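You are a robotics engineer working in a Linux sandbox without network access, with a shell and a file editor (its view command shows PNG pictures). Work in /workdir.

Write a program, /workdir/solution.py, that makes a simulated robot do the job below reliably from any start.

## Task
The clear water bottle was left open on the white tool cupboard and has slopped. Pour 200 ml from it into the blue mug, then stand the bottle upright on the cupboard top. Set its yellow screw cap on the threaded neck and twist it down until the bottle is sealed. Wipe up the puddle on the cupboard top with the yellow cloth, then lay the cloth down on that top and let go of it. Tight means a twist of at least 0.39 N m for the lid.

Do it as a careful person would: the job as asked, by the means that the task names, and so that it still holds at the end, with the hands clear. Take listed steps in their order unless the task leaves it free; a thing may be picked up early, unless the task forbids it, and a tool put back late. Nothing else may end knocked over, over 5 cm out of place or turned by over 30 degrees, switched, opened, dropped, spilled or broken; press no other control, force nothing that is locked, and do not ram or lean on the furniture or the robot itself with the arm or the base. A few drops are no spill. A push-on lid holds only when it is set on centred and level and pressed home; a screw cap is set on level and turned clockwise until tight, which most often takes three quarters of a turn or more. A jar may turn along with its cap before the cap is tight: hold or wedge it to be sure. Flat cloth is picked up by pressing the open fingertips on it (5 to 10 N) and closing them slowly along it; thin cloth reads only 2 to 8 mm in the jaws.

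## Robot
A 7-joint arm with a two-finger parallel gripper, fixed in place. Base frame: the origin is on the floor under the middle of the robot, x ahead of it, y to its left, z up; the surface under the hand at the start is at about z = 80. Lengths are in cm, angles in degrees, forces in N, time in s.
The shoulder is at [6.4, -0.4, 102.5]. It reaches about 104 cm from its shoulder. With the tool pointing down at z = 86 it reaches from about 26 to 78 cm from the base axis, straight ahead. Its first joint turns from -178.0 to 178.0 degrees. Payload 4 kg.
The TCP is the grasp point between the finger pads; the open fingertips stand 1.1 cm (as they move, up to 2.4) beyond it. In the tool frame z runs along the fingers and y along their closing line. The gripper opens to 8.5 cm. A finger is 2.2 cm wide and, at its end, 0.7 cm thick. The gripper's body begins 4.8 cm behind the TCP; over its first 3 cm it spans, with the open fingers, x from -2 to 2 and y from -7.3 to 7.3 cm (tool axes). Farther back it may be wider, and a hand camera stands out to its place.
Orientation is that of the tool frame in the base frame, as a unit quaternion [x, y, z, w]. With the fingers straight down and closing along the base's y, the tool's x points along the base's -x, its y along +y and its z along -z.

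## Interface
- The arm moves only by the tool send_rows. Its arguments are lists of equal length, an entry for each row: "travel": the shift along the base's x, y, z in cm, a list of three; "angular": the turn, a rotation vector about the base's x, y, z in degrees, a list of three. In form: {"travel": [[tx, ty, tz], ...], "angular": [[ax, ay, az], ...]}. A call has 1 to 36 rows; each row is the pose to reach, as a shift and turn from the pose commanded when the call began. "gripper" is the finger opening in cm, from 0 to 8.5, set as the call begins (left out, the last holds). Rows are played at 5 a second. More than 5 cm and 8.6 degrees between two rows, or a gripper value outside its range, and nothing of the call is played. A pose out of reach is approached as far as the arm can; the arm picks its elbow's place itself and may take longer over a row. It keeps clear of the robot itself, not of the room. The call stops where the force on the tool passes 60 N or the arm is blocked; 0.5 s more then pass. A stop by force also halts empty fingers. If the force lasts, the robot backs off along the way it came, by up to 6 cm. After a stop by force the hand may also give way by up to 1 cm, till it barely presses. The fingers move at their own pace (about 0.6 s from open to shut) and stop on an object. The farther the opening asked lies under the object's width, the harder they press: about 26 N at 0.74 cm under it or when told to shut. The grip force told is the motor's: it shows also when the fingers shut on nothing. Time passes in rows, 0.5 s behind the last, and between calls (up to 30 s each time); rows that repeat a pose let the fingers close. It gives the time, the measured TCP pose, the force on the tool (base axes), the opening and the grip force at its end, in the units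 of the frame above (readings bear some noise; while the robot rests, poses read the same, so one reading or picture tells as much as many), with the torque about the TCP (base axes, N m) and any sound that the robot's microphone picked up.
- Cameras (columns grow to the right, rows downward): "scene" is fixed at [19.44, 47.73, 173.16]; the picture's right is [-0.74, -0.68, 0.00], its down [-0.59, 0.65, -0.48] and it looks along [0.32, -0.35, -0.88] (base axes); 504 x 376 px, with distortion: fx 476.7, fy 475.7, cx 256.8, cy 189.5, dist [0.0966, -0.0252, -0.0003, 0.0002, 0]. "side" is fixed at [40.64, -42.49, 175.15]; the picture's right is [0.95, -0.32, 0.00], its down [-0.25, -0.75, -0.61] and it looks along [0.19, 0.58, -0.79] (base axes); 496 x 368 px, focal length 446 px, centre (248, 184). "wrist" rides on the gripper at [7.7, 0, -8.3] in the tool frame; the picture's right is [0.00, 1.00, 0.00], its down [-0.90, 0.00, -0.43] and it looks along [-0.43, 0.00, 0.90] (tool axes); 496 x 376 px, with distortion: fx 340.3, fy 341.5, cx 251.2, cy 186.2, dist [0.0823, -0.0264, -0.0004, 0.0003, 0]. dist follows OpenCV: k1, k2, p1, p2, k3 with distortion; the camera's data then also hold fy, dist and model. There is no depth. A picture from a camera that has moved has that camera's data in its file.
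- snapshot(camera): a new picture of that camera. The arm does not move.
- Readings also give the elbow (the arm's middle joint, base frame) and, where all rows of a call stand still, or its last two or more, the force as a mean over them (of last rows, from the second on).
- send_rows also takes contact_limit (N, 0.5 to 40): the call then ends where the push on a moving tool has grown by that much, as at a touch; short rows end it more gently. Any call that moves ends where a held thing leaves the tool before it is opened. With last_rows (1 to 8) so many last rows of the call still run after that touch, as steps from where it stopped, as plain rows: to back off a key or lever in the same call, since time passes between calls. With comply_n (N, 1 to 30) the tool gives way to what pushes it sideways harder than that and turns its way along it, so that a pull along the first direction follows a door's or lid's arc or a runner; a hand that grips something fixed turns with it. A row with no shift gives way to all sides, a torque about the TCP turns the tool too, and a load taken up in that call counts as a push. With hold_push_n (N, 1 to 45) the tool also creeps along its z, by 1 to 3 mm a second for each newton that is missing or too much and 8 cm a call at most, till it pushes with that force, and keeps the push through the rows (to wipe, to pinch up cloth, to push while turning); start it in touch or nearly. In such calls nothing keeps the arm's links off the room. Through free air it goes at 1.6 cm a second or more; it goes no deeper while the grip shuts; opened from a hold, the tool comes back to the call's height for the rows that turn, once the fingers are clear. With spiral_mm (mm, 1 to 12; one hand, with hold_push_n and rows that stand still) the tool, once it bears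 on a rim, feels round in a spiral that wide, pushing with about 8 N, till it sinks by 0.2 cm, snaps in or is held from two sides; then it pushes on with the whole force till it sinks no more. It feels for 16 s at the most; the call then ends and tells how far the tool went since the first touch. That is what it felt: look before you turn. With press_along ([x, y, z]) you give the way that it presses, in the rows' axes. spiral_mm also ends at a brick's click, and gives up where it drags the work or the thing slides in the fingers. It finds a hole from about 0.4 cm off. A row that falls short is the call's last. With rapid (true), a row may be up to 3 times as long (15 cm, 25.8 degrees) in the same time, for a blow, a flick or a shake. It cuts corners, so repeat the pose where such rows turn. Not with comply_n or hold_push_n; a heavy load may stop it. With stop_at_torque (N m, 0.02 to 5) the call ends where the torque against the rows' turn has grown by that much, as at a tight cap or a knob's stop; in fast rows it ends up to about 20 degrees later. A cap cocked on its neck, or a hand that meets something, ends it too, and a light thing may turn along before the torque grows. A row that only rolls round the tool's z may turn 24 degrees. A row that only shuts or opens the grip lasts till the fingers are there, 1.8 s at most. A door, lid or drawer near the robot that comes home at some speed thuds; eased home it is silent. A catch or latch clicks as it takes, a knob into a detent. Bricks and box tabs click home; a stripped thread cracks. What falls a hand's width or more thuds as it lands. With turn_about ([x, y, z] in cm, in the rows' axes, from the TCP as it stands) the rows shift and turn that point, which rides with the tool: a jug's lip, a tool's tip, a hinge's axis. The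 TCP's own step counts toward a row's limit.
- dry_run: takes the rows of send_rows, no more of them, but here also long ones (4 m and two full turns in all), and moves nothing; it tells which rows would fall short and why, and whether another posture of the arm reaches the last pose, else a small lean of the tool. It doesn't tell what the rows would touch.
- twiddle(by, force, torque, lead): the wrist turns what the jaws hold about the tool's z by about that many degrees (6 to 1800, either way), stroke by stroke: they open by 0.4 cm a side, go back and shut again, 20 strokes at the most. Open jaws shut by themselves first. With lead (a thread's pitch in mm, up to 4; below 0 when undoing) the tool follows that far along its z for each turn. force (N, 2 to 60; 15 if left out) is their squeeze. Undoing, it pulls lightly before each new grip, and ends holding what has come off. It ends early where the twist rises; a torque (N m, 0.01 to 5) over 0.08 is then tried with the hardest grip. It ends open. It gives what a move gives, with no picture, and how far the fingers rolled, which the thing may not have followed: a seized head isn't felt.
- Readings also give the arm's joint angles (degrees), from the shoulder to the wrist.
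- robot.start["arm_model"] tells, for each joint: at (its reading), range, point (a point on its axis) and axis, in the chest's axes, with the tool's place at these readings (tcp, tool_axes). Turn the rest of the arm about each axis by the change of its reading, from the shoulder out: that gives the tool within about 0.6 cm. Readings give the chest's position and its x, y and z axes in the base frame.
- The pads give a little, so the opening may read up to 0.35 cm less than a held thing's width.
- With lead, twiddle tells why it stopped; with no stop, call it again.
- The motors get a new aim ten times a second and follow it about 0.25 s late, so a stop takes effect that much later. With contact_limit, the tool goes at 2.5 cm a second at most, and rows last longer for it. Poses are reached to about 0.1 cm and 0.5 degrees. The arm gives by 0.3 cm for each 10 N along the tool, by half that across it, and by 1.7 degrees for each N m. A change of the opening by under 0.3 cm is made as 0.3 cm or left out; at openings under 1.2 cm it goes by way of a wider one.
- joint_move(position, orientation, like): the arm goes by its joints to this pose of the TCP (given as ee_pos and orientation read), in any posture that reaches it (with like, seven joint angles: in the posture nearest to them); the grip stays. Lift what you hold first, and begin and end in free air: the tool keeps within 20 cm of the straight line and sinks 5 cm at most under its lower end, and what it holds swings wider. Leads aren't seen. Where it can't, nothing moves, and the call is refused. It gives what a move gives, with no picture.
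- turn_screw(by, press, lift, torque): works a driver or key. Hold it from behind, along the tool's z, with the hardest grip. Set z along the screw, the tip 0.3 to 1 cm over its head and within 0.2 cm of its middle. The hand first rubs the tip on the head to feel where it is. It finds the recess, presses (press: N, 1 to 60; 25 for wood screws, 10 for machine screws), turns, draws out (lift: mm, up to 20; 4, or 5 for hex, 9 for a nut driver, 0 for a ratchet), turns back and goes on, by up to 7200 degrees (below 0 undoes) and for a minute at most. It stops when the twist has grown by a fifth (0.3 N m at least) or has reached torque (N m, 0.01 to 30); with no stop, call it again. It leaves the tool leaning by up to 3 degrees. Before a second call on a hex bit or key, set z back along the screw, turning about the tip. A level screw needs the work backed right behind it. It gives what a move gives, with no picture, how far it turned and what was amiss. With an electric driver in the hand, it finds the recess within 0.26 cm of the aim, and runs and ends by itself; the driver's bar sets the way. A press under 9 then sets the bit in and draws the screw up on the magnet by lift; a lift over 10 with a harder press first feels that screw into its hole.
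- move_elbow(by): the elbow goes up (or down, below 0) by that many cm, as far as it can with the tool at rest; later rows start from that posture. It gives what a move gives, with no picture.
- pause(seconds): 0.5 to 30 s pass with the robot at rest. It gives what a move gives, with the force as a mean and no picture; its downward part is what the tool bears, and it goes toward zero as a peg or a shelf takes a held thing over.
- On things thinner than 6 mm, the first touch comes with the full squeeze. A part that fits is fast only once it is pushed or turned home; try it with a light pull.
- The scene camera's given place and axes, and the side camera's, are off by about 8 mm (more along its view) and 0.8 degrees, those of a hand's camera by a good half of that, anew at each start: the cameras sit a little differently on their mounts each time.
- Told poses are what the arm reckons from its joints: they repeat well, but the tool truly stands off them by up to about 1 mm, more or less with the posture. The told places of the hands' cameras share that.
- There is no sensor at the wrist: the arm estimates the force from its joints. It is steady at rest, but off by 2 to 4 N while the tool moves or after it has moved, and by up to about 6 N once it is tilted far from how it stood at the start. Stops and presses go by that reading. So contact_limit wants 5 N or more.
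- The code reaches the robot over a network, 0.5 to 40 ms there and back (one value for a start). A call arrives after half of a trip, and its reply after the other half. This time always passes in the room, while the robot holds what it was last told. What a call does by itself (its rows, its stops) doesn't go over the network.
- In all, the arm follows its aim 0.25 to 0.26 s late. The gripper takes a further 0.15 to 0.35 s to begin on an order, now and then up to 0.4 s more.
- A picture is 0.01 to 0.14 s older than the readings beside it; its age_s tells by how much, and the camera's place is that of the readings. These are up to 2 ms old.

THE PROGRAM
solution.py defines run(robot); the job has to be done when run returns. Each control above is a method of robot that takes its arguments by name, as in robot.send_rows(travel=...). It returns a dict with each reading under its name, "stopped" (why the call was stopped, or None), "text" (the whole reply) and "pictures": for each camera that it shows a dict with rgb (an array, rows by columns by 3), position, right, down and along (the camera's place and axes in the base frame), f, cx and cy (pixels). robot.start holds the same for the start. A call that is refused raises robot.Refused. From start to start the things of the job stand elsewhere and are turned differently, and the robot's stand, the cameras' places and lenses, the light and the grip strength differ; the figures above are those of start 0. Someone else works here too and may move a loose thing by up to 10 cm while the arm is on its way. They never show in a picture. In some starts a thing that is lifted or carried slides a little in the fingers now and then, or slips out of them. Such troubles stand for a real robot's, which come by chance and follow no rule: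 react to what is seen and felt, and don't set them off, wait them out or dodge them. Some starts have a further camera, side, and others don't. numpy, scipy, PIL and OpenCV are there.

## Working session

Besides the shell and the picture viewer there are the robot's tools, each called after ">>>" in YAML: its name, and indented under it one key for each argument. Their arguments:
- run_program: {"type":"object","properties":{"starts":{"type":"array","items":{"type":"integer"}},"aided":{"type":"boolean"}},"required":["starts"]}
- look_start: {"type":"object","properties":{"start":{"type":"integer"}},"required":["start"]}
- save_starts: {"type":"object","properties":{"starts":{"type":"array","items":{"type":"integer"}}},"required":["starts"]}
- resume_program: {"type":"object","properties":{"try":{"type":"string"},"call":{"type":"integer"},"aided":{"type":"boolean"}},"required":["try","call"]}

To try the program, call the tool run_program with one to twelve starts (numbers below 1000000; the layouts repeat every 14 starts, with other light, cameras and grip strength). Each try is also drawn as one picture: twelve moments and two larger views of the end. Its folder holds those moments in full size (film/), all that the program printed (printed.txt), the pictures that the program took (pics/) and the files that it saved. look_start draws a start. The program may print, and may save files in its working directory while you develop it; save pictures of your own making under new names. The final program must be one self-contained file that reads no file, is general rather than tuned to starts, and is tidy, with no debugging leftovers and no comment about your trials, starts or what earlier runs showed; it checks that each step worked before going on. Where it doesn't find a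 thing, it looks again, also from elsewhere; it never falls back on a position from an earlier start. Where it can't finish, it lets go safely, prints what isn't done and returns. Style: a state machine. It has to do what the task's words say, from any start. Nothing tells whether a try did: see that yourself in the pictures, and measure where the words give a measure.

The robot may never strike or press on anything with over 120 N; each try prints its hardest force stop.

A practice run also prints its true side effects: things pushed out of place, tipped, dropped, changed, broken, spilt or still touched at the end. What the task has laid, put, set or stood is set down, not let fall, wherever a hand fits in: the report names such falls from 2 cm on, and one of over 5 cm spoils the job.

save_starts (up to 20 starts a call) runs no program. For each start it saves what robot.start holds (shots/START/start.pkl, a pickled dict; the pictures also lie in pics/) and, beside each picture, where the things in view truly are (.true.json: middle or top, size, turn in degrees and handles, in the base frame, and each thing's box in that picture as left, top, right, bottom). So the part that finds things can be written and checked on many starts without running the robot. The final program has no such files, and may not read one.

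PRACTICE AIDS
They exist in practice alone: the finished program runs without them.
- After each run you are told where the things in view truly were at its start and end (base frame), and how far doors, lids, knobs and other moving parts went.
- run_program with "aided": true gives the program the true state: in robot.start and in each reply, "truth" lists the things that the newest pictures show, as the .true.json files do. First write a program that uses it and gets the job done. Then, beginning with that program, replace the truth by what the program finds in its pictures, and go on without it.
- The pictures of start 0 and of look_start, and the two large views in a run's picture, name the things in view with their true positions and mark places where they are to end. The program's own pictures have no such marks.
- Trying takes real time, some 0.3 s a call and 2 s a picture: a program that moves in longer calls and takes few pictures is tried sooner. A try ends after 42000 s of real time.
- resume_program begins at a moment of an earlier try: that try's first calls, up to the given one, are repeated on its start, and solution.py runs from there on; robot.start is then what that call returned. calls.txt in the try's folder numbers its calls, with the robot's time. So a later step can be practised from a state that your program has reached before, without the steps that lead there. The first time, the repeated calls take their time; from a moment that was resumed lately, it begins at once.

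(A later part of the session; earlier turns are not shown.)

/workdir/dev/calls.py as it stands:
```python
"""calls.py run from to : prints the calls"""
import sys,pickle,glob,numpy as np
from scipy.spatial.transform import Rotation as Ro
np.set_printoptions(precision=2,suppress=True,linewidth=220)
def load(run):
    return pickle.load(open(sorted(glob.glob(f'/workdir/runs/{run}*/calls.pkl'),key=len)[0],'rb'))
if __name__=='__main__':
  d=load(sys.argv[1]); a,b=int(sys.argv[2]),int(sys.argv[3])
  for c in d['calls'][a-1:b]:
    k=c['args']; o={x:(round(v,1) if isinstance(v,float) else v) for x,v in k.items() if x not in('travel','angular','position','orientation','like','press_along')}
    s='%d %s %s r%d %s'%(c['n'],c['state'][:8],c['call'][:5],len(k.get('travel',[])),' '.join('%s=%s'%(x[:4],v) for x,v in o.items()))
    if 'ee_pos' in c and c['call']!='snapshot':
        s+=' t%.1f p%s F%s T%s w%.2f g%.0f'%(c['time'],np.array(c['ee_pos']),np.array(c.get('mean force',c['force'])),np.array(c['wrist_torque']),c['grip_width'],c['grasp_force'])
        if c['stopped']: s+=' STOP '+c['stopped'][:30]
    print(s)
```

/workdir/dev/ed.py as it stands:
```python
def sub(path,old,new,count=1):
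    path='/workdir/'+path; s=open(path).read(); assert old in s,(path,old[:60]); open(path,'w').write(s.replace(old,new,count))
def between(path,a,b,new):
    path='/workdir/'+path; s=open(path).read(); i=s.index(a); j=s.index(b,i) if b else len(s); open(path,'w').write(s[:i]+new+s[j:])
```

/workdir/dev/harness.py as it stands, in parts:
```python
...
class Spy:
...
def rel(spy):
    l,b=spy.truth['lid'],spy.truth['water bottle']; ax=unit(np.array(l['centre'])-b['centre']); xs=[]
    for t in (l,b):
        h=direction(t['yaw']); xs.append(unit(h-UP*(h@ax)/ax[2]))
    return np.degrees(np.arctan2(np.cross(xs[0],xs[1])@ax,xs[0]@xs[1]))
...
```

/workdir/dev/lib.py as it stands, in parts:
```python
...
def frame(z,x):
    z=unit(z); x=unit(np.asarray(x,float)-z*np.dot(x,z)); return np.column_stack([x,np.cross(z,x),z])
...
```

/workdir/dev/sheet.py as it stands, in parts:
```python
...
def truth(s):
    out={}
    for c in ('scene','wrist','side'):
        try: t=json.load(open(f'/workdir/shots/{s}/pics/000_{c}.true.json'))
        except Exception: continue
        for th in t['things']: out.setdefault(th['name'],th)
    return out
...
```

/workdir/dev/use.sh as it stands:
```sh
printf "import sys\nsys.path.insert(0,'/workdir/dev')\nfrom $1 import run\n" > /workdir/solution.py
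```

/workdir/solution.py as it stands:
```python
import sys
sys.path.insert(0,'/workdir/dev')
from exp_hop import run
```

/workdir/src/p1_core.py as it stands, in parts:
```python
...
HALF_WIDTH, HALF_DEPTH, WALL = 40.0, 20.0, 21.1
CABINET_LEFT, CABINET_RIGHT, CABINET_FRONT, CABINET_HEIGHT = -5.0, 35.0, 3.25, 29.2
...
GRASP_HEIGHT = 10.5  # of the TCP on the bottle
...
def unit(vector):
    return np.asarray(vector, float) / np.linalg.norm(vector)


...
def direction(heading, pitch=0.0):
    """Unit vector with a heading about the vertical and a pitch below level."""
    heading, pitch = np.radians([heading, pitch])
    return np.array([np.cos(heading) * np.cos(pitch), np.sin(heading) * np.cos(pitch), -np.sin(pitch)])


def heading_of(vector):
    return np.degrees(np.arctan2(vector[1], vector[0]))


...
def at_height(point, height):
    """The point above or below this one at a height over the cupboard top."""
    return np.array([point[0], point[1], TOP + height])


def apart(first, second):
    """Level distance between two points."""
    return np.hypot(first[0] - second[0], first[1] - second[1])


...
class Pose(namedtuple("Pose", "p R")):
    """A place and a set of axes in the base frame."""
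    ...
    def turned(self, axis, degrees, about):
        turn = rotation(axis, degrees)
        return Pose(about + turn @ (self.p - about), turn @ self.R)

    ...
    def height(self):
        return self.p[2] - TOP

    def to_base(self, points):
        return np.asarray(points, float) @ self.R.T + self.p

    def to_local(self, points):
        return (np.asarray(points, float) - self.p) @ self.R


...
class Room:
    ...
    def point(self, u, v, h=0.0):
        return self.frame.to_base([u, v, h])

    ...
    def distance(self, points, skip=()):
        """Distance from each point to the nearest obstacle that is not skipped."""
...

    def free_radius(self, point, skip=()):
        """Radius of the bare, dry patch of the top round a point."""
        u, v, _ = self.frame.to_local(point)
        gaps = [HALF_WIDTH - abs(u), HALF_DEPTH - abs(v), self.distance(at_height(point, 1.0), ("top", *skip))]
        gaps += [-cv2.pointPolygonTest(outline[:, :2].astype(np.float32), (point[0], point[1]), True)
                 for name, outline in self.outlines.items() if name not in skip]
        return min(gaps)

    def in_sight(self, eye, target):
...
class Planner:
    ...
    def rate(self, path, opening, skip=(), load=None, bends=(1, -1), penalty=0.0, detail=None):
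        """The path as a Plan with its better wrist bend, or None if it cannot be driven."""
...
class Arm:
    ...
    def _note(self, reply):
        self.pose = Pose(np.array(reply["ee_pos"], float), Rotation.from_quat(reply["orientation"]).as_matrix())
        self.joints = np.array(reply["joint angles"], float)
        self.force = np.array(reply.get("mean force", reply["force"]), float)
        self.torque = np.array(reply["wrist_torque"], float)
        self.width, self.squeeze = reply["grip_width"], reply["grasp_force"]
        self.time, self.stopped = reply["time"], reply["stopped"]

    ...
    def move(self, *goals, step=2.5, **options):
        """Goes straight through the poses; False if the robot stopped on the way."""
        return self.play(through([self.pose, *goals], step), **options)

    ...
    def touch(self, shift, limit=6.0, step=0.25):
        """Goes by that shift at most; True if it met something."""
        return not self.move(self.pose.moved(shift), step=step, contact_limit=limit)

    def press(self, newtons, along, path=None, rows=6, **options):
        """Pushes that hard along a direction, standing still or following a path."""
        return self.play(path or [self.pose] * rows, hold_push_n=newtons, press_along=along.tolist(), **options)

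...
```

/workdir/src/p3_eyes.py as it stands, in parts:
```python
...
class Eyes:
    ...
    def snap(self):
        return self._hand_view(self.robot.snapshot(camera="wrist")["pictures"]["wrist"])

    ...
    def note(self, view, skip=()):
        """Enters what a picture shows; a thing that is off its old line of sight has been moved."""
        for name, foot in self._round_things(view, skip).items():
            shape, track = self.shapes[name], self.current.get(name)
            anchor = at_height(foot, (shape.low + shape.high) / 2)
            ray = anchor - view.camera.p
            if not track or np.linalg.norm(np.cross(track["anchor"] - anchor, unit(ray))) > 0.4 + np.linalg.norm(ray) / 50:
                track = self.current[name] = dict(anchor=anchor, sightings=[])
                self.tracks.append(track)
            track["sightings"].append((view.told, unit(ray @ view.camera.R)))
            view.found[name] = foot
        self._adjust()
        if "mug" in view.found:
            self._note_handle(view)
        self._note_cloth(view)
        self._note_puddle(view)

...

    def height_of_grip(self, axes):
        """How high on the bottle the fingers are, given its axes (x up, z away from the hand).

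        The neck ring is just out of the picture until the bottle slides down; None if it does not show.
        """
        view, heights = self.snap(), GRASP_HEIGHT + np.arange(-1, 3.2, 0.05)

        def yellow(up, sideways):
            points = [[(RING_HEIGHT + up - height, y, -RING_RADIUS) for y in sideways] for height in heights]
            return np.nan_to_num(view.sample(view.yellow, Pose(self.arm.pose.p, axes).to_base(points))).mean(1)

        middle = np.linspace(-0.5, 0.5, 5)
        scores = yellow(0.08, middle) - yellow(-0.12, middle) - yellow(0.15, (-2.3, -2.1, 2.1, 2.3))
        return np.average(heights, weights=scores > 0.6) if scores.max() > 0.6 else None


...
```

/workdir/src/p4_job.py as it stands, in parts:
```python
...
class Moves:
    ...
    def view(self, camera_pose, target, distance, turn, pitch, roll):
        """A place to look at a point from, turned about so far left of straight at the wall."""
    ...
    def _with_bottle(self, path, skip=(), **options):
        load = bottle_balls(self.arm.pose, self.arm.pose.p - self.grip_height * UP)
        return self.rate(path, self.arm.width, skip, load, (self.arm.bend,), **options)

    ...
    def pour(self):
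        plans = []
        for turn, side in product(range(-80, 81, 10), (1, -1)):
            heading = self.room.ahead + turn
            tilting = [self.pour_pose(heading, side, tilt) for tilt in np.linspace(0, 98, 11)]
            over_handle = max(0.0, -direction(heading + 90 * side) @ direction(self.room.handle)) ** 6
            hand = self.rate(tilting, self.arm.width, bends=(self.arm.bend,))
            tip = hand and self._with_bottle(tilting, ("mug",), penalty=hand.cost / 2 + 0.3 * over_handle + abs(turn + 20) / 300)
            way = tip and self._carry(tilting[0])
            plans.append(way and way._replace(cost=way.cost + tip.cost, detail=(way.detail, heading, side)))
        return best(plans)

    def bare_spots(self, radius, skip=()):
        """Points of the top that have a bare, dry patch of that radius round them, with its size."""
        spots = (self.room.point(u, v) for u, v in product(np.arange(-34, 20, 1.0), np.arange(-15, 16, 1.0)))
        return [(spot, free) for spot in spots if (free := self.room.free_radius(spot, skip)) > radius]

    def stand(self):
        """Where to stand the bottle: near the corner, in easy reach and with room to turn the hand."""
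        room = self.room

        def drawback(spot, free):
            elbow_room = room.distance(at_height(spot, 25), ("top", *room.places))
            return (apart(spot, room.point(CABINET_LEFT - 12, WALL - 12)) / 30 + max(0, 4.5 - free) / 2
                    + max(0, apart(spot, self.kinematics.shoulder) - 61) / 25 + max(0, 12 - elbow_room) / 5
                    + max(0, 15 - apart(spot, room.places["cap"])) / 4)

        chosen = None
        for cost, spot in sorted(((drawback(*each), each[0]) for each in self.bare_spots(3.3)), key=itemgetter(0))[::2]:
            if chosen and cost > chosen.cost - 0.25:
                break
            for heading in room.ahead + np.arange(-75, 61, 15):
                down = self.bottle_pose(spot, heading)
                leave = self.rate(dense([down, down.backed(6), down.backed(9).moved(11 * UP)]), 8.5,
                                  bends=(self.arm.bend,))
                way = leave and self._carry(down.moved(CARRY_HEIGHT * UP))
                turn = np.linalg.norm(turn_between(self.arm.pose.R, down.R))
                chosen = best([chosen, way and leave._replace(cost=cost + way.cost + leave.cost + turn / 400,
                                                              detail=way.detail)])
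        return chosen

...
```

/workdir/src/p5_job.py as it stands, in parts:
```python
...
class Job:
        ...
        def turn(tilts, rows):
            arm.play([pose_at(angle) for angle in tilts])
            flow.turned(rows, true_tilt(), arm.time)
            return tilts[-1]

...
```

```bash
cd /workdir && cat runs/047_start20/hops.txt
```

```text
aim -0.2 0.3 above [-0.14  0.35] 90.6 at [-0.13  0.32] h 21.34 True lid [-0.11  0.43 11.4 ] 0 bot [0. 0. 0.] 0 F 0.6
aim 0.2 0.3 above [0.16 0.29] 90.6 at [0.19 0.28] h 21.32 True lid [ 0.24  0.34 11.4 ] 0 bot [0. 0. 0.] 0 F 0.6
aim 0.3 -0.2 above [ 0.36 -0.24] 90.6 at [ 0.32 -0.22] h 21.33 True lid [ 0.27 -0.16 11.3 ] 0 bot [0. 0. 0.] 0 F 1.0
aim 0.3 0.2 above [0.32 0.18] 90.6 at [0.33 0.18] h 21.33 True lid [ 0.3   0.26 11.4 ] 0 bot [0. 0. 0.] 0 F -0.1
aim -0.3 -0.2 above [-0.25 -0.21] 90.6 at [-0.29 -0.2 ] h 21.34 True lid [-0.29 -0.12 11.4 ] 0 bot [0.  0.  0.1] 0 F 0.1
aim -0.3 0.2 above [-0.25  0.2 ] 90.6 at [-0.23  0.18] h 21.33 True lid [-0.19  0.23 11.4 ] 0 bot [0. 0. 0.] 0 F 0.2
aim -0.2 -0.3 above [-0.19 -0.26] 90.6 at [-0.17 -0.28] h 21.34 True lid [-0.16 -0.27 11.4 ] 0 bot [0. 0. 0.] 0 F 1.1
aim 0.2 -0.3 above [ 0.26 -0.26] 90.6 at [ 0.23 -0.25] h 21.33 True lid [ 0.27 -0.16 11.4 ] 0 bot [0. 0. 0.] 0 F 1.3
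aim 0.1 0.3 above [0.06 0.28] 90.6 at [0.07 0.24] h 21.32 True lid [ 0.1   0.35 11.3 ] 0 bot [0. 0. 0.] 0 F 0.3
aim 0.3 0.1 above [0.33 0.06] 90.6 at [0.34 0.06] h 21.33 True lid [ 0.29  0.12 11.4 ] 0 bot [0.  0.  0.1] 0 F 0.2
aim -0.1 0.3 above [-0.04  0.23] 90.6 at [-0.04  0.25] h 21.31 False lid [ 0.02  0.28 11.3 ] 0 bot [0. 0. 0.] 0 F 4.0
aim 0.3 -0.1 above [ 0.39 -0.09] 90.6 at [ 0.37 -0.08] h 21.32 True lid [ 0.42 -0.03 11.3 ] 0 bot [0. 0. 0.] 0 F 0.9
aim -0.3 -0.1 above [-0.3  -0.11] 90.6 at [-0.24 -0.12] h 21.34 True lid [-0.22 -0.05 11.4 ] 0 bot [0.  0.  0.1] 0 F 1.0
aim -0.3 0.1 above [-0.29  0.16] 90.6 at [-0.23  0.13] h 21.32 True lid [-0.27  0.16 11.3 ] 1 bot [0.  0.  0.1] 0 F 0.1
aim -0.1 -0.3 above [-0.14 -0.31] 90.6 at [-0.1  -0.32] h 21.33 False lid [-0.09 -0.21 11.4 ] 0 bot [0.  0.  0.1] 0 F 5.2
aim 0.1 -0.3 above [ 0.06 -0.23] 90.6 at [ 0.15 -0.33] h 21.35 True lid [ 0.12 -0.29 11.4 ] 0 bot [0. 0. 0.] 0 F -0.5
aim 0.0 0.3 above [-0.01  0.3 ] 90.6 at [0.06 0.25] h 21.33 True lid [ 0.02  0.28 11.4 ] 0 bot [0. 0. 0.] 0 F -0.3
aim 0.3 0.0 above [0.3  0.02] 90.6 at [0.29 0.  ] h 21.34 True lid [ 0.29  0.12 11.4 ] 0 bot [0. 0. 0.] 0 F 0.8
aim -0.3 0.0 above [-0.28 -0.  ] 90.6 at [-0.23 -0.02] h 21.33 True lid [-0.21  0.09 11.4 ] 0 bot [0. 0. 0.] 0 F 0.4
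aim 0.0 -0.3 above [ 0.07 -0.31] 90.6 at [ 0.07 -0.31] h 21.32 True lid [ 0.12 -0.29 11.4 ] 0 bot [0. 0. 0.] 0 F 0.6
aim -0.2 -0.2 above [-0.22 -0.18] 90.6 at [-0.18 -0.2 ] h 21.30 True lid [-0.15 -0.13 11.4 ] 0 bot [0. 0. 0.] 0 F 1.1
aim -0.2 0.2 above [-0.26  0.23] 90.6 at [-0.2   0.22] h 21.34 True lid [-0.19  0.23 11.4 ] 0 bot [0. 0. 0.] 0 F 0.7
aim 0.2 -0.2 above [ 0.25 -0.13] 90.6 at [ 0.23 -0.15] h 21.31 True lid [ 0.21 -0.09 11.3 ] 0 bot [0. 0. 0.] 0 F 0.3
aim 0.2 0.2 above [0.17 0.27] 90.6 at [0.2  0.25] h 21.34 True lid [ 0.16  0.27 11.4 ] 0 bot [0.  0.  0.1] 0 F 0.8
aim 0.1 0.2 above [0.12 0.19] 90.6 at [0.12 0.19] h 21.33 True lid [ 0.16  0.27 11.3 ] 0 bot [0. 0. 0.] 0 F 0.1
aim 0.2 0.1 above [0.17 0.14] 90.6 at [0.25 0.1 ] h 21.33 True lid [ 0.23  0.19 11.3 ] 0 bot [0. 0. 0.] 0 F 0.4
aim -0.2 0.1 above [-0.16  0.08] 90.6 at [-0.15  0.06] h 21.34 False lid [-0.13  0.15 11.4 ] 0 bot [0.  0.  0.1] 0 F 4.1
aim -0.1 0.2 above [-0.08  0.29] 90.6 at [-0.08  0.27] h 21.34 True lid [-0.04  0.36 11.4 ] 0 bot [0.  0.  0.1] 0 F 1.8
aim 0.1 -0.2 above [ 0.06 -0.2 ] 90.6 at [ 0.12 -0.22] h 21.33 True lid [ 0.13 -0.15 11.4 ] 0 bot [0.  0.  0.1] 0 F 0.5
aim 0.2 -0.1 above [ 0.2  -0.11] 90.6 at [ 0.2  -0.12] h 21.31 False lid [ 0.21 -0.09 11.4 ] 0 bot [0.  0.  0.1] 0 F 5.3
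aim -0.2 -0.1 above [-0.24 -0.1 ] 90.6 at [-0.19 -0.11] h 21.34 True lid [-0.22 -0.05 11.4 ] 0 bot [0.  0.  0.1] 0 F 1.3
aim -0.1 -0.2 above [-0.06 -0.25] 90.6 at [-0.04 -0.27] h 21.33 True lid [-0.09 -0.21 11.4 ] 0 bot [0. 0. 0.] 0 F 1.0
aim 0.0 0.2 above [-0.03  0.09] 90.6 at [-0.01  0.13] h 21.32 False lid [ 0.01  0.14 11.3 ] 0 bot [0.  0.  0.1] 0 F 4.7
aim 0.2 0.0 above [ 0.21 -0.05] 90.6 at [ 0.24 -0.06] h 21.32 True lid [ 0.28 -0.02 11.3 ] 0 bot [0. 0. 0.] 0 F 0.2
aim -0.2 0.0 above [-0.27  0.01] 90.6 at [-0.21  0.04] h 21.33 True lid [-0.21  0.09 11.4 ] 0 bot [0.  0.  0.1] 0 F 0.4
aim 0.0 -0.2 above [-0.05 -0.19] 90.6 at [ 0.02 -0.24] h 21.33 True lid [-0.01 -0.14 11.4 ] 0 bot [0. 0. 0.] 0 F 1.8
aim 0.1 0.1 above [0.08 0.11] 90.6 at [0.09 0.07] h 21.32 True lid [ 0.15  0.13 11.3 ] 0 bot [0. 0. 0.] 0 F 1.4
aim -0.1 0.1 above [-0.14  0.13] 90.6 at [-0.04  0.03] h 21.32 False lid [-0.06  0.08 11.4 ] 0 bot [0.  0.  0.1] 0 F 4.6
aim 0.1 -0.1 above [ 0.13 -0.11] 90.6 at [ 0.16 -0.09] h 21.32 True lid [ 0.21 -0.09 11.4 ] 0 bot [0. 0. 0.] 0 F 1.1
aim -0.1 -0.1 above [-0.16 -0.12] 90.6 at [-0.07 -0.15] h 21.31 True lid [-0.08 -0.06 11.4 ] 0 bot [0.  0.  0.1] 0 F 1.8
aim 0.0 0.1 above [-0.01  0.08] 90.6 at [0.01 0.06] h 21.30 True lid [ 0.01  0.14 11.3 ] 0 bot [0. 0. 0.] 0 F 0.1
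aim 0.1 0.0 above [0.17 0.06] 90.6 at [0.19 0.02] h 21.34 True lid [ 0.22  0.05 11.4 ] 0 bot [0. 0. 0.] 0 F 0.9
aim -0.1 0.0 above [-0.09 -0.03] 90.6 at [-0.13 -0.02] h 20.82 False lid [-0.14  0.01 10.9 ] 4 bot [-0.85  0.07  0.2 ] 4 F -1.6
aim 0.0 -0.1 above [ 0.02 -0.08] 91.7 at [-0.  -0.1] h 21.02 False lid [-0.08 -0.06 11.1 ] 3 bot [-0.64 -0.02  0.4 ] 3 F -1.4
```

```bash
cd /workdir; cat > dev/t_setcap2.py <<'EOF'
import sys,pickle,glob; sys.path[:0]=['/workdir/src','/workdir/dev']
from harness import *
np.set_printoptions(precision=2,suppress=True,linewidth=220)
for r in sorted(glob.glob('/workdir/runs/0[234]*_start*/calls.pkl')):
    d=pickle.load(open(r,'rb')); cs=d['calls'] if isinstance(d,dict) else d
    cs=[c for c in cs if 'ee_pos' in c and c.get('call')=='send_rows' and 'lid' in c.get('truth',{})]
    for i,c in enumerate(cs):
        if c.get('state')=='set_cap' and 'contact_limit' in c['args'] and i+1<len(cs):
            pose=lambda c:Pose(np.array(c['ee_pos']),Rotation.from_quat(c['orientation']).as_matrix())
            ih=np.mean([pose(k).to_local(k['truth']['lid']['centre']) for k in cs[i-3:i]],0)
            b=cs[i-1]['truth']['water bottle']; b0=np.array(b['centre'])
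            R=pose(c).R; fw=direction(heading_of(R[:,0]+R[:,2])); B=np.array([fw,np.cross(UP,fw),UP])
            class S: truth=cs[i-1]['truth']
            t=lambda k:(B@(pose(k).to_base(ih)-b0))
            print(r.split('/')[-2],c['n'],'above',t(cs[i-1])[:2],'touch',t(c),'press',t(cs[i+1]),'tilts',cs[i-1]['truth']['lid']['tilt'],b['tilt'],'->',cs[i+1]['truth']['lid']['tilt'],cs[i+1]['truth']['water bottle']['tilt'],'bot',(B@(cs[i+1]['truth']['water bottle']['centre']-b0))[:2],'rel %.0f'%rel(S),'lean %.0f'%np.degrees(np.arccos(-R[2,2])))
EOF
python3 dev/t_setcap2.py | grep -v "042_start9 "
```

```text
032_start0 58 above [-0.03 -0.02] touch [ 0.01  0.04 10.74] press [ 0.07  0.01 10.74] tilts 0 0 -> 0 0 bot [0.08 0.06] rel -45 lean 20
033_start0 58 above [-0.03 -0.02] touch [ 0.01  0.04 10.74] press [ 0.07  0.01 10.74] tilts 0 0 -> 0 0 bot [0.08 0.06] rel -45 lean 20
038_start0 70 above [-0.12 -0.02] touch [-0.03 -0.03 10.7 ] press [-0.04 -0.04 10.69] tilts 0 0 -> 0 0 bot [0. 0.] rel -45 lean 20
038_start3 114 above [-0.12  0.05] touch [-0.07  0.04 11.41] press [ 0.01  0.02 11.41] tilts 2 0 -> 1 0 bot [0. 0.] rel 164 lean 20
038_start3 121 above [-0.09  0.12] touch [-0.01  0.03 11.39] press [-0.07  0.03 10.72] tilts 5 0 -> 1 1 bot [-0.22 -0.05] rel 163 lean 20
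039_start0 71 above [-0.02  0.03] touch [-0.04  0.02 10.68] press [-0.    0.03 10.69] tilts 0 0 -> 0 0 bot [-0.06  0.08] rel -46 lean 20
039_start2 64 above [ 0.03 -0.01] touch [-0.02  0.06 10.7 ] press [ 0.02  0.06 10.7 ] tilts 0 0 -> 0 0 bot [-0.01  0.14] rel -106 lean 30
039_start3 75 above [-0.07 -0.04] touch [-0.07 -0.   10.72] press [ 0.    0.01 10.72] tilts 0 0 -> 1 0 bot [-0.06  0.08] rel 170 lean 20
039_start6 78 above [0.02 0.01] touch [ 0.05 -0.03 10.69] press [ 0.06 -0.02 10.69] tilts 0 0 -> 0 0 bot [-0.06 -0.08] rel -138 lean 20
042_start11 139 above [-0.07 -0.12] touch [-0.04 -0.13 11.37] press [ 0.03 -0.08 11.35] tilts 0 0 -> 1 0 bot [0. 0.] rel -36 lean 20
042_start11 145 above [-0.05 -0.09] touch [ 0.05 -0.07 11.35] press [ 0.04 -0.08 11.36] tilts 0 0 -> 1 0 bot [0. 0.] rel -35 lean 20
042_start11 166 above [-0.17 -0.09] touch [-0.13 -0.07 11.34] press [-0.15 -0.07 11.19] tilts 0 0 -> 6 0 bot [0. 0.] rel -38 lean 20
042_start11 172 above [-0.11 -0.13] touch [-0.06 -0.08 11.37] press [ 0.06 -0.08 10.69] tilts 6 0 -> 0 0 bot [ 0.01 -0.14] rel -38 lean 20
042_start20 89 above [ 0.05 -0.12] touch [ 0.11 -0.19 11.34] press [ 0.13 -0.18 11.35] tilts 0 0 -> 0 0 bot [0. 0.] rel -19 lean 20
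042_start20 96 above [-0.01 -0.11] touch [ 0.01 -0.15 11.31] press [ 0.09 -0.16 11.32] tilts 1 0 -> 1 0 bot [0. 0.] rel -19 lean 20
042_start20 118 above [-0.04 -0.14] touch [-0.01 -0.15 11.34] press [-0.01 -0.15 11.35] tilts 1 0 -> 0 0 bot [0. 0.] rel -22 lean 20
042_start20 125 above [-0.05 -0.11] touch [-0.05 -0.1  11.32] press [ 0.02 -0.12 11.33] tilts 0 0 -> 0 0 bot [0. 0.] rel -22 lean 20
042_start20 146 above [ 0.05 -0.06] touch [ 0.06 -0.08 11.35] press [ 0.1  -0.09 11.36] tilts 0 0 -> 0 0 bot [0. 0.] rel -23 lean 20
042_start20 152 above [-0.05 -0.08] touch [-0.01 -0.09 11.34] press [ 0.02 -0.1  11.34] tilts 0 0 -> 0 0 bot [0. 0.] rel -23 lean 20
042_start20 174 above [-0.01 -0.13] touch [-0.02 -0.11 11.34] press [-0.02 -0.12 11.33] tilts 0 0 -> 0 0 bot [0. 0.] rel -23 lean 20
042_start20 180 above [ 0.05 -0.09] touch [ 0.08 -0.15 11.35] press [ 0.11 -0.17 11.36] tilts 1 0 -> 0 0 bot [0. 0.] rel -23 lean 20
042_start20 216 above [ 0.05 -0.11] touch [-0.01 -0.13 11.37] press [ 0.02 -0.13 11.38] tilts 0 0 -> 0 0 bot [0. 0.] rel -72 lean 38
042_start22 117 above [ 0.66 -0.59] touch [ 0.68 -0.51 10.73] press [ 0.68 -0.57 10.61] tilts 0 5 -> 4 4 bot [ 0.02 -0.32] rel 167 lean 20
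042_start26 101 above [-0.03  0.09] touch [-0.09  0.04 10.75] press [-0.11  0.02 10.75] tilts 0 0 -> 0 0 bot [-0.13  0.06] rel -99 lean 20
042_start31 117 above [0.08 0.08] touch [ 0.02  0.01 10.73] press [ 0.1   0.03 10.7 ] tilts 4 0 -> 1 1 bot [-0.08 -0.06] rel 171 lean 20
```

```bash
cd /workdir && cat > dev/exp_rub.py <<'EOF'
from harness import *
def run(robot):
    spy=Spy(robot); arm=Arm(spy)
    lid=np.array(spy.truth['lid']['centre']); in_hand=arm.pose.to_local(lid-0.65*UP)
    R0=arm.pose.R; heading=heading_of(R0[:,2]); fw=direction(heading); side=np.cross(UP,fw)
    b0=np.array(spy.truth['water bottle']['centre']); B=np.array([fw,side,UP])
    def over(p,h): return Pose(at_height(p,h)-R0@in_hand,R0)
    out=open('rub.txt','w')
    def report(tag):
        l,b=spy.truth['lid'],spy.truth['water bottle']; u=B@(arm.pose.to_base(in_hand)-b0)
        print(tag,'t %.1f'%arm.time,'at',u[:2],'h %.2f'%(u[2]+b0[2]-80),'lid',B@(l['centre']-b0),l['tilt'],'bot',B@(b['centre']-b0),b['tilt'],b['yaw'],'F',B@arm.force,'rel %.0f'%rel(spy),arm.stopped,file=out,flush=True)
        return u[2]+b0[2]-80
    aim=b0-0.1*fw+0.22*side
    near=over(aim,BOTTLE_HEIGHT+0.5); arm.move(near,near); arm.touch(-1.5*UP,step=0.15,limit=5); report('rim')
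    r=spy.send_rows(travel=[[0,0,0]]*6,angular=[[0,0,0]]*6,hold_push_n=8,press_along=[0,0,-1],spiral_mm=4); arm._note(r); print([x for x in r['text'].split('\n') if 'went' in x or 'spiral' in x],file=out)
    if report('spiral')<21: return
    arm.move(near,near); report('up'); arm.touch(-1.5*UP,step=0.15,limit=5); report('rim')
    n=np.arange(1,120); ang=np.sqrt(2*n*0.04*2*np.pi/0.09); rad=0.09*ang/(2*np.pi); turn=7.5*(np.abs((n+3)%12-6)-3)
    for i in range(0,108,12):
        h=arm.pose.to_base(in_hand)[2]-TOP
        rows=[]
        for k in range(i,i+12):
            p=at_height(aim+rad[k]*direction(np.degrees(ang[k])),h); rows.append(over(p,h).turned(UP,turn[k],p))
        arm.press(7,-UP,rows)
        if report('rub %d r=%.2f'%(i,rad[k]))<21: break
EOF
sh dev/use.sh exp_rub
```

```text
(no output)
```

>>> resume_program:
  try: "042_start20"
  call: 87
  aided: true

```text
start 20: the program ran to its end; ended at 191 s after 14 calls; force stops 0; side effects: water bottle/cap is still touched; picture: runs/048_start20/film.png
truly, at the start (base frame, cm): water bottle middle [61.9, 21.5, 90.6], turned 62.0 degrees; mug middle [53.3, 30.9, 84.7], turned -69.0 degrees; tool cupboard top top [64.8, 4.0, 80.0], turned -45.0 degrees; microfibre cloth middle [42.5, 15.9, 80.3], its own corners [[58.9, 15.7, 80.5], [43.4, 31.9, 80.3], [27.0, 16.3, 80.4], [42.4, 0.1, 80.3]], 100% lying open; top left parts cabinet drawer middle [72.5, 11.1, 103.4], slid to 0.0 (shut 0.0, open 12.5); middle left parts cabinet drawer middle [72.5, 11.1, 93.7], slid to 0.0 (shut 0.0, open 12.5); nut middle [71.7, 8.6, 91.3], turned -110.0 degrees; lid middle [58.7, 3.5, 80.6], turned 135.0 degrees; top second parts cabinet drawer middle [79.4, 4.2, 103.4], slid to 0.0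 (shut 0.0, open 12.5); middle second parts cabinet drawer middle [79.4, 4.2, 93.7], slid to 0.0 (shut 0.0, open 12.5); bottom left parts cabinet drawer middle [72.5, 11.1, 84.0], slid to 0.0 (shut 0.0, open 12.5); washer middle [78.6, 1.7, 91.0], turned -110.0 degrees; nut middle [71.7, 8.6, 81.6], turned -110.0 degrees; top third parts cabinet drawer middle [86.2, -2.6, 103.4], slid to 0.0 (shut 0.0, open 12.5); bottom second parts cabinet drawer middle [79.4, 4.2, 84.0], slid to 0.0 (shut 0.0, open 12.5)
truly, at the end (base frame, cm): water bottle middle [60.6, 22.3, 90.7], turned 58.0 degrees; mug middle [53.3, 30.9, 84.7], turned -69.0 degrees; tool cupboard top top [64.8, 4.0, 80.0], turned -45.0 degrees; microfibre cloth middle [42.5, 15.9, 80.3], its own corners [[58.9, 15.7, 80.5], [43.4, 31.9, 80.3], [27.0, 16.3, 80.4], [42.4, 0.1, 80.3]], 100% lying open; lid middle [59.6, 22.1, 102.0], turned 95.0 degrees; top left parts cabinet drawer middle [72.5, 11.1, 103.4], slid to 0.0 (shut 0.0, open 12.5); middle left parts cabinet drawer middle [72.5, 11.1, 93.7], slid to 0.0 (shut 0.0, open 12.5); bottom left parts cabinet drawer middle [72.5, 11.1, 84.0], slid to 0.0 (shut 0.0, open 12.5); top second parts cabinet drawer middle [79.4, 4.2, 103.4], slid to 0.0 (shut 0.0, open 12.5); middle second parts cabinet drawer middle [79.4, 4.2, 93.7], slid to 0.0 (shut 0.0, open 12.5); washer middle [78.6, 1.7, 91.0], turned -110.0 degrees; bottom second parts cabinet drawer middle [79.4, 4.2, 84.0], slid to 0.0 (shut 0.0, open 12.5); washer middle [78.6, 1.7, 81.3], turned -110.0 degrees; top third parts cabinet drawer middle [86.2, -2.6, 103.4], slid to 0.0 (shut 0.0, open 12.5); middle third parts cabinet drawer middle [86.2, -2.6, 93.7], slid to 0.0 (shut 0.0, open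 12.5); angle bracket middle [86.3, -2.5, 93.9], turned -135.0 degrees
truly, parts that move: top left parts cabinet drawer slides from 0 (shut) to 125 (open) mm: 0 at the start, 0 to 0 on the way, 0 at the end; middle left parts cabinet drawer slides from 0 (shut) to 125 (open) mm: 0 at the start, 0 to 0 on the way, 0 at the end; top second parts cabinet drawer slides from 0 (shut) to 125 (open) mm: 0 at the start, 0 to 0 on the way, 0 at the end; middle second parts cabinet drawer slides from 0 (shut) to 125 (open) mm: 0 at the start, 0 to 0 on the way, 0 at the end; bottom left parts cabinet drawer slides from 0 (shut) to 125 (open) mm: 0 at the start, 0 to 0 on the way, 0 at the end; top third parts cabinet drawer slides from 0 (shut) to 125 (open) mm: 0 at the start, 0 to 0 on the way, 0 at the end; bottom second parts cabinet drawer slides from 0 (shut) to 125 (open) mm: 0 at the start, 0 to 0 on the way, 0 at the end; middle third parts cabinet drawer slides from 0 (shut) to 125 (open) mm: 0 at the start, 0 to 0 on the way, 0 at the end
```

```bash
cd /workdir && cat $(ls -d runs/0*_start20 | tail -1)/rub.txt
```

```text
rim t 145.3 at [-0.04  0.22] h 21.33 lid [-0.05  0.22 11.4 ] 0 bot [0. 0. 0.] 0 76.0 F [-1.15 -0.19  0.8 ] rel -19 stopped in row 7: the force on the tool changed by as much as was asked; the commanded pose now lies on the row's line, as far along as the tool got
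['the tool went since the first touch: [0.1, 0.07, -0.03]']
spiral t 162.4 at [0.12 0.1 ] h 21.31 lid [ 0.15  0.13 11.3 ] 1 bot [0.08 0.06 0.1 ] 0 75.0 F [-0.78 -0.85  7.8 ] rel -20 None
up t 163.3 at [-0.12  0.3 ] h 21.33 lid [-0.12  0.29 11.4 ] 1 bot [-0.06  0.08  0.1 ] 1 75.0 F [-0.02 -1.98  2.2 ] rel -21 None
rim t 164.7 at [-0.05  0.33] h 21.33 lid [-0.04  0.36 11.4 ] 1 bot [0.  0.  0.1] 0 75.0 F [-0.72 -1.01  0.7 ] rel -21 stopped in row 4: the force on the tool changed by as much as was asked; the commanded pose now lies on the row's line, as far along as the tool got
rub 0 r=0.12 t 167.8 at [-0.07  0.45] h 21.33 lid [-0.03  0.5  11.4 ] 0 bot [ 0.19 -0.23  0.1 ] 0 70.0 F [0.71 0.87 6.1 ] rel -25 None
rub 12 r=0.17 t 170.7 at [-0.13  0.09] h 21.36 lid [-0.13  0.15 11.4 ] 1 bot [ 0.31 -0.52  0.1 ] 1 64.0 F [-0.85 -0.85  7.2 ] rel -31 None
rub 24 r=0.20 t 173.6 at [0.07 0.28] h 21.34 lid [ 0.1   0.35 11.4 ] 1 bot [ 0.32 -0.38  0.1 ] 1 64.0 F [-1.62  0.2   6.7 ] rel -31 None
rub 36 r=0.23 t 176.5 at [-0.26  0.36] h 21.32 lid [-0.25  0.45 11.4 ] 1 bot [ 0.45 -0.53  0.1 ] 1 58.0 F [ 0.26 -0.3   6.9 ] rel -37 None
rub 48 r=0.26 t 179.4 at [-0.16 -0.15] h 21.38 lid [-0.15 -0.13 11.4 ] 2 bot [ 0.57 -0.83  0.1 ] 2 58.0 F [-1.45  0.47  6.2 ] rel -38 None
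rub 60 r=0.29 t 182.4 at [0.12 0.33] h 21.36 lid [ 0.1   0.35 11.4 ] 2 bot [ 0.74 -0.56  0.1 ] 1 58.0 F [-2.05  0.09  5.9 ] rel -37 None
rub 72 r=0.31 t 185.3 at [-0.11  0.52] h 21.31 lid [-0.1   0.58 11.4 ] 2 bot [ 0.53 -0.47  0.1 ] 0 58.0 F [ 1.02 -0.58  6.3 ] rel -37 None
rub 84 r=0.33 t 188.2 at [-0.44  0.15] h 21.33 lid [-0.41  0.18 11.4 ] 2 bot [ 0.45 -0.53  0.1 ] 1 58.0 F [-1.23  0.53  7.7 ] rel -37 None
rub 96 r=0.35 t 191.1 at [-0.16 -0.14] h 21.34 lid [-0.15 -0.13 11.4 ] 2 bot [ 0.65 -0.76  0.1 ] 2 58.0 F [-1.86 -0.13  6.6 ] rel -37 None
```

```bash
cd /workdir && python3 - <<'EOF'
import sys,glob; sys.path[:0]=['/workdir/src','/workdir/dev']
from calls import *
for r in sorted(glob.glob('/workdir/runs/0[34]*_start*/calls.pkl')):
    d=pickle.load(open(r,'rb')); cs=[c for c in d['calls'] if 'ee_pos' in c and c['call']!='snapshot' and 'water bottle' in c.get('truth',{})]
    prev=None
    for i,c in enumerate(cs):
        b=c['truth']['water bottle']; R=Ro.from_quat(c['orientation']).as_matrix(); ih=(np.array(b['centre'])-c['ee_pos'])@R
        left='left the tool' in (c.get('stopped') or '')
        if (prev is not None and 5.4<prev[1]<6.4 and c['args'].get('gripper') is None and np.linalg.norm(prev[0])<3 and np.linalg.norm(ih-prev[0])>0.35) or left:
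            print(r.split('/')[-2],c['n'],c.get('state'),'rows',len(c['args'].get('travel',[])),'inhand',prev[0],'->',ih,'tilt',b['tilt'],'z',b['centre'][2],'w',prev[1],c['grip_width'],(c['stopped'] or '')[:40],c.get('sound'))
        prev=(ih,c['grip_width'])
EOF
```

```text
033_start0 141 tighten_cap rows 9 inhand [-2.41  0.63 10.43] -> [-1.83  0.41  9.61] tilt 31 z 90.4 w 3.17 2.83 stopped in row 9: the held thing left th None
033_start0 143 tighten_cap rows 9 inhand [-1.83  0.41  9.61] -> [-2.33  0.21  9.34] tilt 28 z 90.6 w 2.83 2.76 stopped in row 5: the held thing left th None
035_start3 25 take_bottle rows 7 inhand [ 1.15 -0.09 -0.08] -> [-0.41 -0.07  0.1 ] tilt 2 z 90.8 w 5.75 5.71  None
037_start20 31 slip rows 4 inhand [ 1.11  0.01 -0.4 ] -> [ 0.71  0.04 -0.54] tilt 4 z 92.2 w 5.73 5.73  None
037_start22 27 slip rows 4 inhand [ 0.92 -0.01 -0.24] -> [ 0.51 -0.   -0.31] tilt 3 z 91.8 w 5.68 5.6  None
037_start3 8 slip rows 4 inhand [ 1.1  -0.02 -0.11] -> [ 0.6  -0.07  0.02] tilt 0 z 91.9 w 5.75 5.71  None
037_start3 13 slip rows 2 inhand [ 1.16 -0.08  0.  ] -> [-0.55 -0.08  0.2 ] tilt 0 z 90.7 w 5.71 5.81  None
042_start20 197 take_cap rows 11 inhand [20.97  0.53 -0.65] -> [17.97  0.46  7.56] tilt 0 z 90.6 w 3.13 2.44 stopped in row 5: the held thing left th None
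042_start22 62 take_bottle rows 5 inhand [0.02 0.01 0.08] -> [-1.3  -0.01  0.24] tilt 9 z 91.1 w 5.64 5.6  None
042_start9 53 stand_bottle rows 9 inhand [0.01 0.01 0.11] -> [-0.58  0.03  0.27] tilt 3 z 90.7 w 5.64 5.64 stopped in row 7: the force on the tool  None
042_start9 113 stand_bottle rows 6 inhand [-0.19  0.03  0.16] -> [-0.83  0.02  0.14] tilt 5 z 91.4 w 5.64 5.64  None
```

```bash
cd /workdir && cp -r src src_bak3 && python3 - <<'EOF'
import sys; sys.path.insert(0,'dev')
from ed import *
# ---- core
sub('src/p1_core.py','''    def free_radius(self, point, skip=()):
        """Radius of the bare, dry patch of the top round a point."""
        u, v, _ = self.frame.to_local(point)
        gaps = [HALF_WIDTH - abs(u), HALF_DEPTH - abs(v), self.distance(at_height(point, 1.0), ("top", *skip))]
        gaps += [-cv2.pointPolygonTest(outline[:, :2].astype(np.float32), (point[0], point[1]), True)
                 for name, outline in self.outlines.items() if name not in skip]
        return min(gaps)
''','''    def gap_to(self, name, point):
        """Level distance from a point to the cloth or the puddle; below 0 over it."""
        return -cv2.pointPolygonTest(self.outlines[name][:, :2].astype(np.float32), (point[0], point[1]), True)

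    def free_radius(self, point, skip=()):
        """Radius of the bare, dry patch of the top round a point."""
        u, v, _ = self.frame.to_local(point)
        gaps = [HALF_WIDTH - abs(u), HALF_DEPTH - abs(v), self.distance(at_height(point, 1.0), ("top", *skip))]
        return min(gaps + [self.gap_to(name, point) for name in self.outlines if name not in skip])

    def bottle_may_lean(self):
        """Whether the bottle's neck is where it would be with one side of the foot on the cloth."""
        return -1.0 < self.gap_to("cloth", self.places["bottle"]) < 4.7
''')
# ---- eyes
sub('src/p3_eyes.py','''    def height_of_grip(self, axes):
        """How high on the bottle the fingers are, given its axes (x up, z away from the hand).
''','''    def height_of_grip(self, axes, before):
        """How high on the bottle the fingers are, given its axes (x up, z away from the hand) and the last height.
''')
sub('src/p3_eyes.py','self.snap(), GRASP_HEIGHT + np.arange(-1, 3.2, 0.05)','self.snap(), before + np.arange(-1, 3.2, 0.05)')
sub('src/p3_eyes.py','''            ray = anchor - view.camera.p
            if not track or np.linalg.norm(np.cross(track["anchor"] - anchor, unit(ray))) > 0.4 + np.linalg.norm(ray) / 50:
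''','''            ray = anchor - view.camera.p
            leeway = 0.4 + np.linalg.norm(ray) / 50
            if not track or np.linalg.norm(np.cross(track["anchor"] - anchor, unit(ray))) > leeway:
''')
# ---- moves
sub('src/p4_job.py','''            hand = self.rate(tilting, self.arm.width, bends=(self.arm.bend,))
            tip = hand and self._with_bottle(tilting, ("mug",), penalty=hand.cost / 2 + 0.3 * over_handle + abs(turn + 20) / 300)
''','''            penalty = 0.3 * over_handle + abs(turn + 20) / 300
            hand = self.rate(tilting, self.arm.width, bends=(self.arm.bend,))
            tip = hand and self._with_bottle(tilting, ("mug",), penalty=penalty + hand.cost / 2)
''')
between('src/p4_job.py','    def bare_spots(self','        chosen = None\n','''    def stand(self):
        """Where to stand the bottle: well off the cloth, near the corner, in easy reach and with room for the hand."""
        room = self.room

        def drawback(spot):
            elbow_room = room.distance(at_height(spot, 25), ("top", *room.places))
            return (apart(spot, room.point(CABINET_LEFT - 12, WALL - 12)) / 30
                    + max(0, 4.5 - room.free_radius(spot)) / 2 + max(0, 6.5 - room.gap_to("cloth", spot)) / 5
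                    + max(0, apart(spot, self.kinematics.shoulder) - 61) / 25 + max(0, 12 - elbow_room) / 5
                    + max(0, 15 - apart(spot, room.places["cap"])) / 4)

        spots = [room.point(u, v) for u, v in product(np.arange(-34, 20, 1.0), np.arange(-15, 16, 1.0))]
        spots = [spot for spot in spots if room.gap_to("cloth", spot) > 5.4 and room.free_radius(spot) > 3.3]
''')
EOF
sed -n '/def stand/,/return chosen/p' src/p4_job.py; cat dev/ed.py; cat dev/t_plan.py
```

```text
    def stand(self):
        """Where to stand the bottle: well off the cloth, near the corner, in easy reach and with room for the hand."""
        room = self.room

        def drawback(spot):
            elbow_room = room.distance(at_height(spot, 25), ("top", *room.places))
            return (apart(spot, room.point(CABINET_LEFT - 12, WALL - 12)) / 30
                    + max(0, 4.5 - room.free_radius(spot)) / 2 + max(0, 6.5 - room.gap_to("cloth", spot)) / 5
                    + max(0, apart(spot, self.kinematics.shoulder) - 61) / 25 + max(0, 12 - elbow_room) / 5
                    + max(0, 15 - apart(spot, room.places["cap"])) / 4)

        spots = [room.point(u, v) for u, v in product(np.arange(-34, 20, 1.0), np.arange(-15, 16, 1.0))]
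        spots = [spot for spot in spots if room.gap_to("cloth", spot) > 5.4 and room.free_radius(spot) > 3.3]
        chosen = None
        for cost, spot in sorted(((drawback(*each), each[0]) for each in self.bare_spots(3.3)), key=itemgetter(0))[::2]:
            if chosen and cost > chosen.cost - 0.25:
                break
            for heading in room.ahead + np.arange(-75, 61, 15):
                down = self.bottle_pose(spot, heading)
                leave = self.rate(dense([down, down.backed(6), down.backed(9).moved(11 * UP)]), 8.5,
                                  bends=(self.arm.bend,))
                way = leave and self._carry(down.moved(CARRY_HEIGHT * UP))
                turn = np.linalg.norm(turn_between(self.arm.pose.R, down.R))
                chosen = best([chosen, way and leave._replace(cost=cost + way.cost + leave.cost + turn / 400,
                                                              detail=way.detail)])
        return chosen
def sub(path,old,new,count=1):
    path='/workdir/'+path; s=open(path).read(); assert old in s,(path,old[:60]); open(path,'w').write(s.replace(old,new,count))
def between(path,a,b,new):
    path='/workdir/'+path; s=open(path).read(); i=s.index(a); j=s.index(b,i) if b else len(s); open(path,'w').write(s[:i]+new+s[j:])
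import sys,time; sys.path[:0]=['/workdir/dev','/workdir/src']
from p5_job import *; from sheet import load,truth
np.set_printoptions(precision=0,suppress=True,linewidth=200)
class Fake:
    class Refused(Exception): pass
def setup(s):
    r=Fake(); r.start=load(s); t=truth(s); j=Job(r); top=t['tool cupboard top']; room=j.room
    room.frame=Pose(np.array(top['top']),rotation(UP,top['yaw']))
    room.places=dict(bottle=at_height(t['water bottle']['centre'],0),mug=at_height(np.array(t['mug']['centre'])-1.9*direction(t['mug']['yaw']),0),cap=room.point(-4,-4.6),tape=room.point(22.1,-10.6))
    room.handle=t['mug']['yaw']; room.outlines=dict(cloth=np.array(t['microfibre cloth']['corners']),puddle=circle(room.point(7,-10.8),3.8))
    return j
def put(j,pose,bend): j.arm.pose=pose; j.arm.joints=j.moves.kinematics.inverse([pose],bend)[0]
def chain(j):
    room=j.room; m=j.moves; A=room.ahead; t0=time.time(); L=lambda p:room.frame.to_local(p)[:2]; W=lambda a:(a-A+180)%360-180; o=''
    def route(p,op):
        n=len(m.planner.joint_route(j.arm.joints,p.joints,op)); return ' r%d'%n
    try:
        p=m.view(j.eyes.pose_for,room.point(-23,11,9),42,-40,60,-90); put(j,p.path[0],np.sign(p.joints[5]))
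        o+='grasp'; g=m.grasp(); m.grip_pitch,op=g.detail; gr=g.path[-1]
        o+=' %.1f h%d p%d o%.1f'%(g.cost,W(heading_of(gr.R[:,2])),m.grip_pitch,op)+route(g,8.5)
        put(j,gr.backed(5.5).moved(1.8*UP),np.sign(g.joints[5])); j.arm.width=5.8; room.places.pop('bottle')
        o+=' | pour'; p=m.pour(); way,h,side=p.detail; o+=' %.1f h%d s%d v%d'%(p.cost,W(h),side,len(way))
        o+=' | stand'; put(j,m.pour_pose(h,side,0),j.arm.bend); p=m.stand(); room.places['bottle']=at_height(p.path[0].p,0)
        o+=' %.1f %s h%d'%(p.cost,L(p.path[0].p),W(heading_of(p.path[0].R[:,2]))); put(j,p.path[-1],j.arm.bend)
        for turn in (10,-35):
            p=m.view(j.eyes.pose_for,at_height(room.places['mug'],7),24,turn,54,0); o+=route(p,8.5); put(j,p.path[0],np.sign(p.joints[5]))
        o+=' | cap'; p=m.pick_cap(); gr,hi,(h,lean,span)=p.detail; o+=' %.1f pick%d h%d l%d sp%d'%(p.cost,W(heading_of(gr.R[:,0])),W(h),lean,span)+route(p,8.5); room.places.pop('cap')
        put(j,p.path[-1],1)
        o+=' | wedge'; p=m.wedge(); w=p.detail; o+=' %.1f sk%d sl%d l%d t%d c%.0f'%(p.cost,round(W(heading_of(-w.away))+45),w.slide,round(np.degrees(np.arccos(-w.grip.R[2,2]))),round(heading_of(w.grip.R[:,0])-heading_of(-w.away)-18),apart(w.grip.p,w.stood.p))+route(p,4.6)
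        room.places['bottle']=at_height(room.places['bottle']+w.stood.p-w.grip.p,0)
        o+=' | cloth'; p=m.pinch(); o+=' %.1f'%p.cost; put(j,p.path[0],1); p=m.wipe(); o+=' wipe %.1f l%d'%(p.cost,round(np.degrees(np.arccos(-p.detail[0].R[2,2]))))
    except (AttributeError,Stuck) as e: o+=' FAIL '+str(e)[:30]
    return o+' %.0fs'%(time.time()-t0)
if __name__=='__main__':
  for s in map(int,sys.argv[1:]): print(s,chain(setup(s)),flush=True)
```

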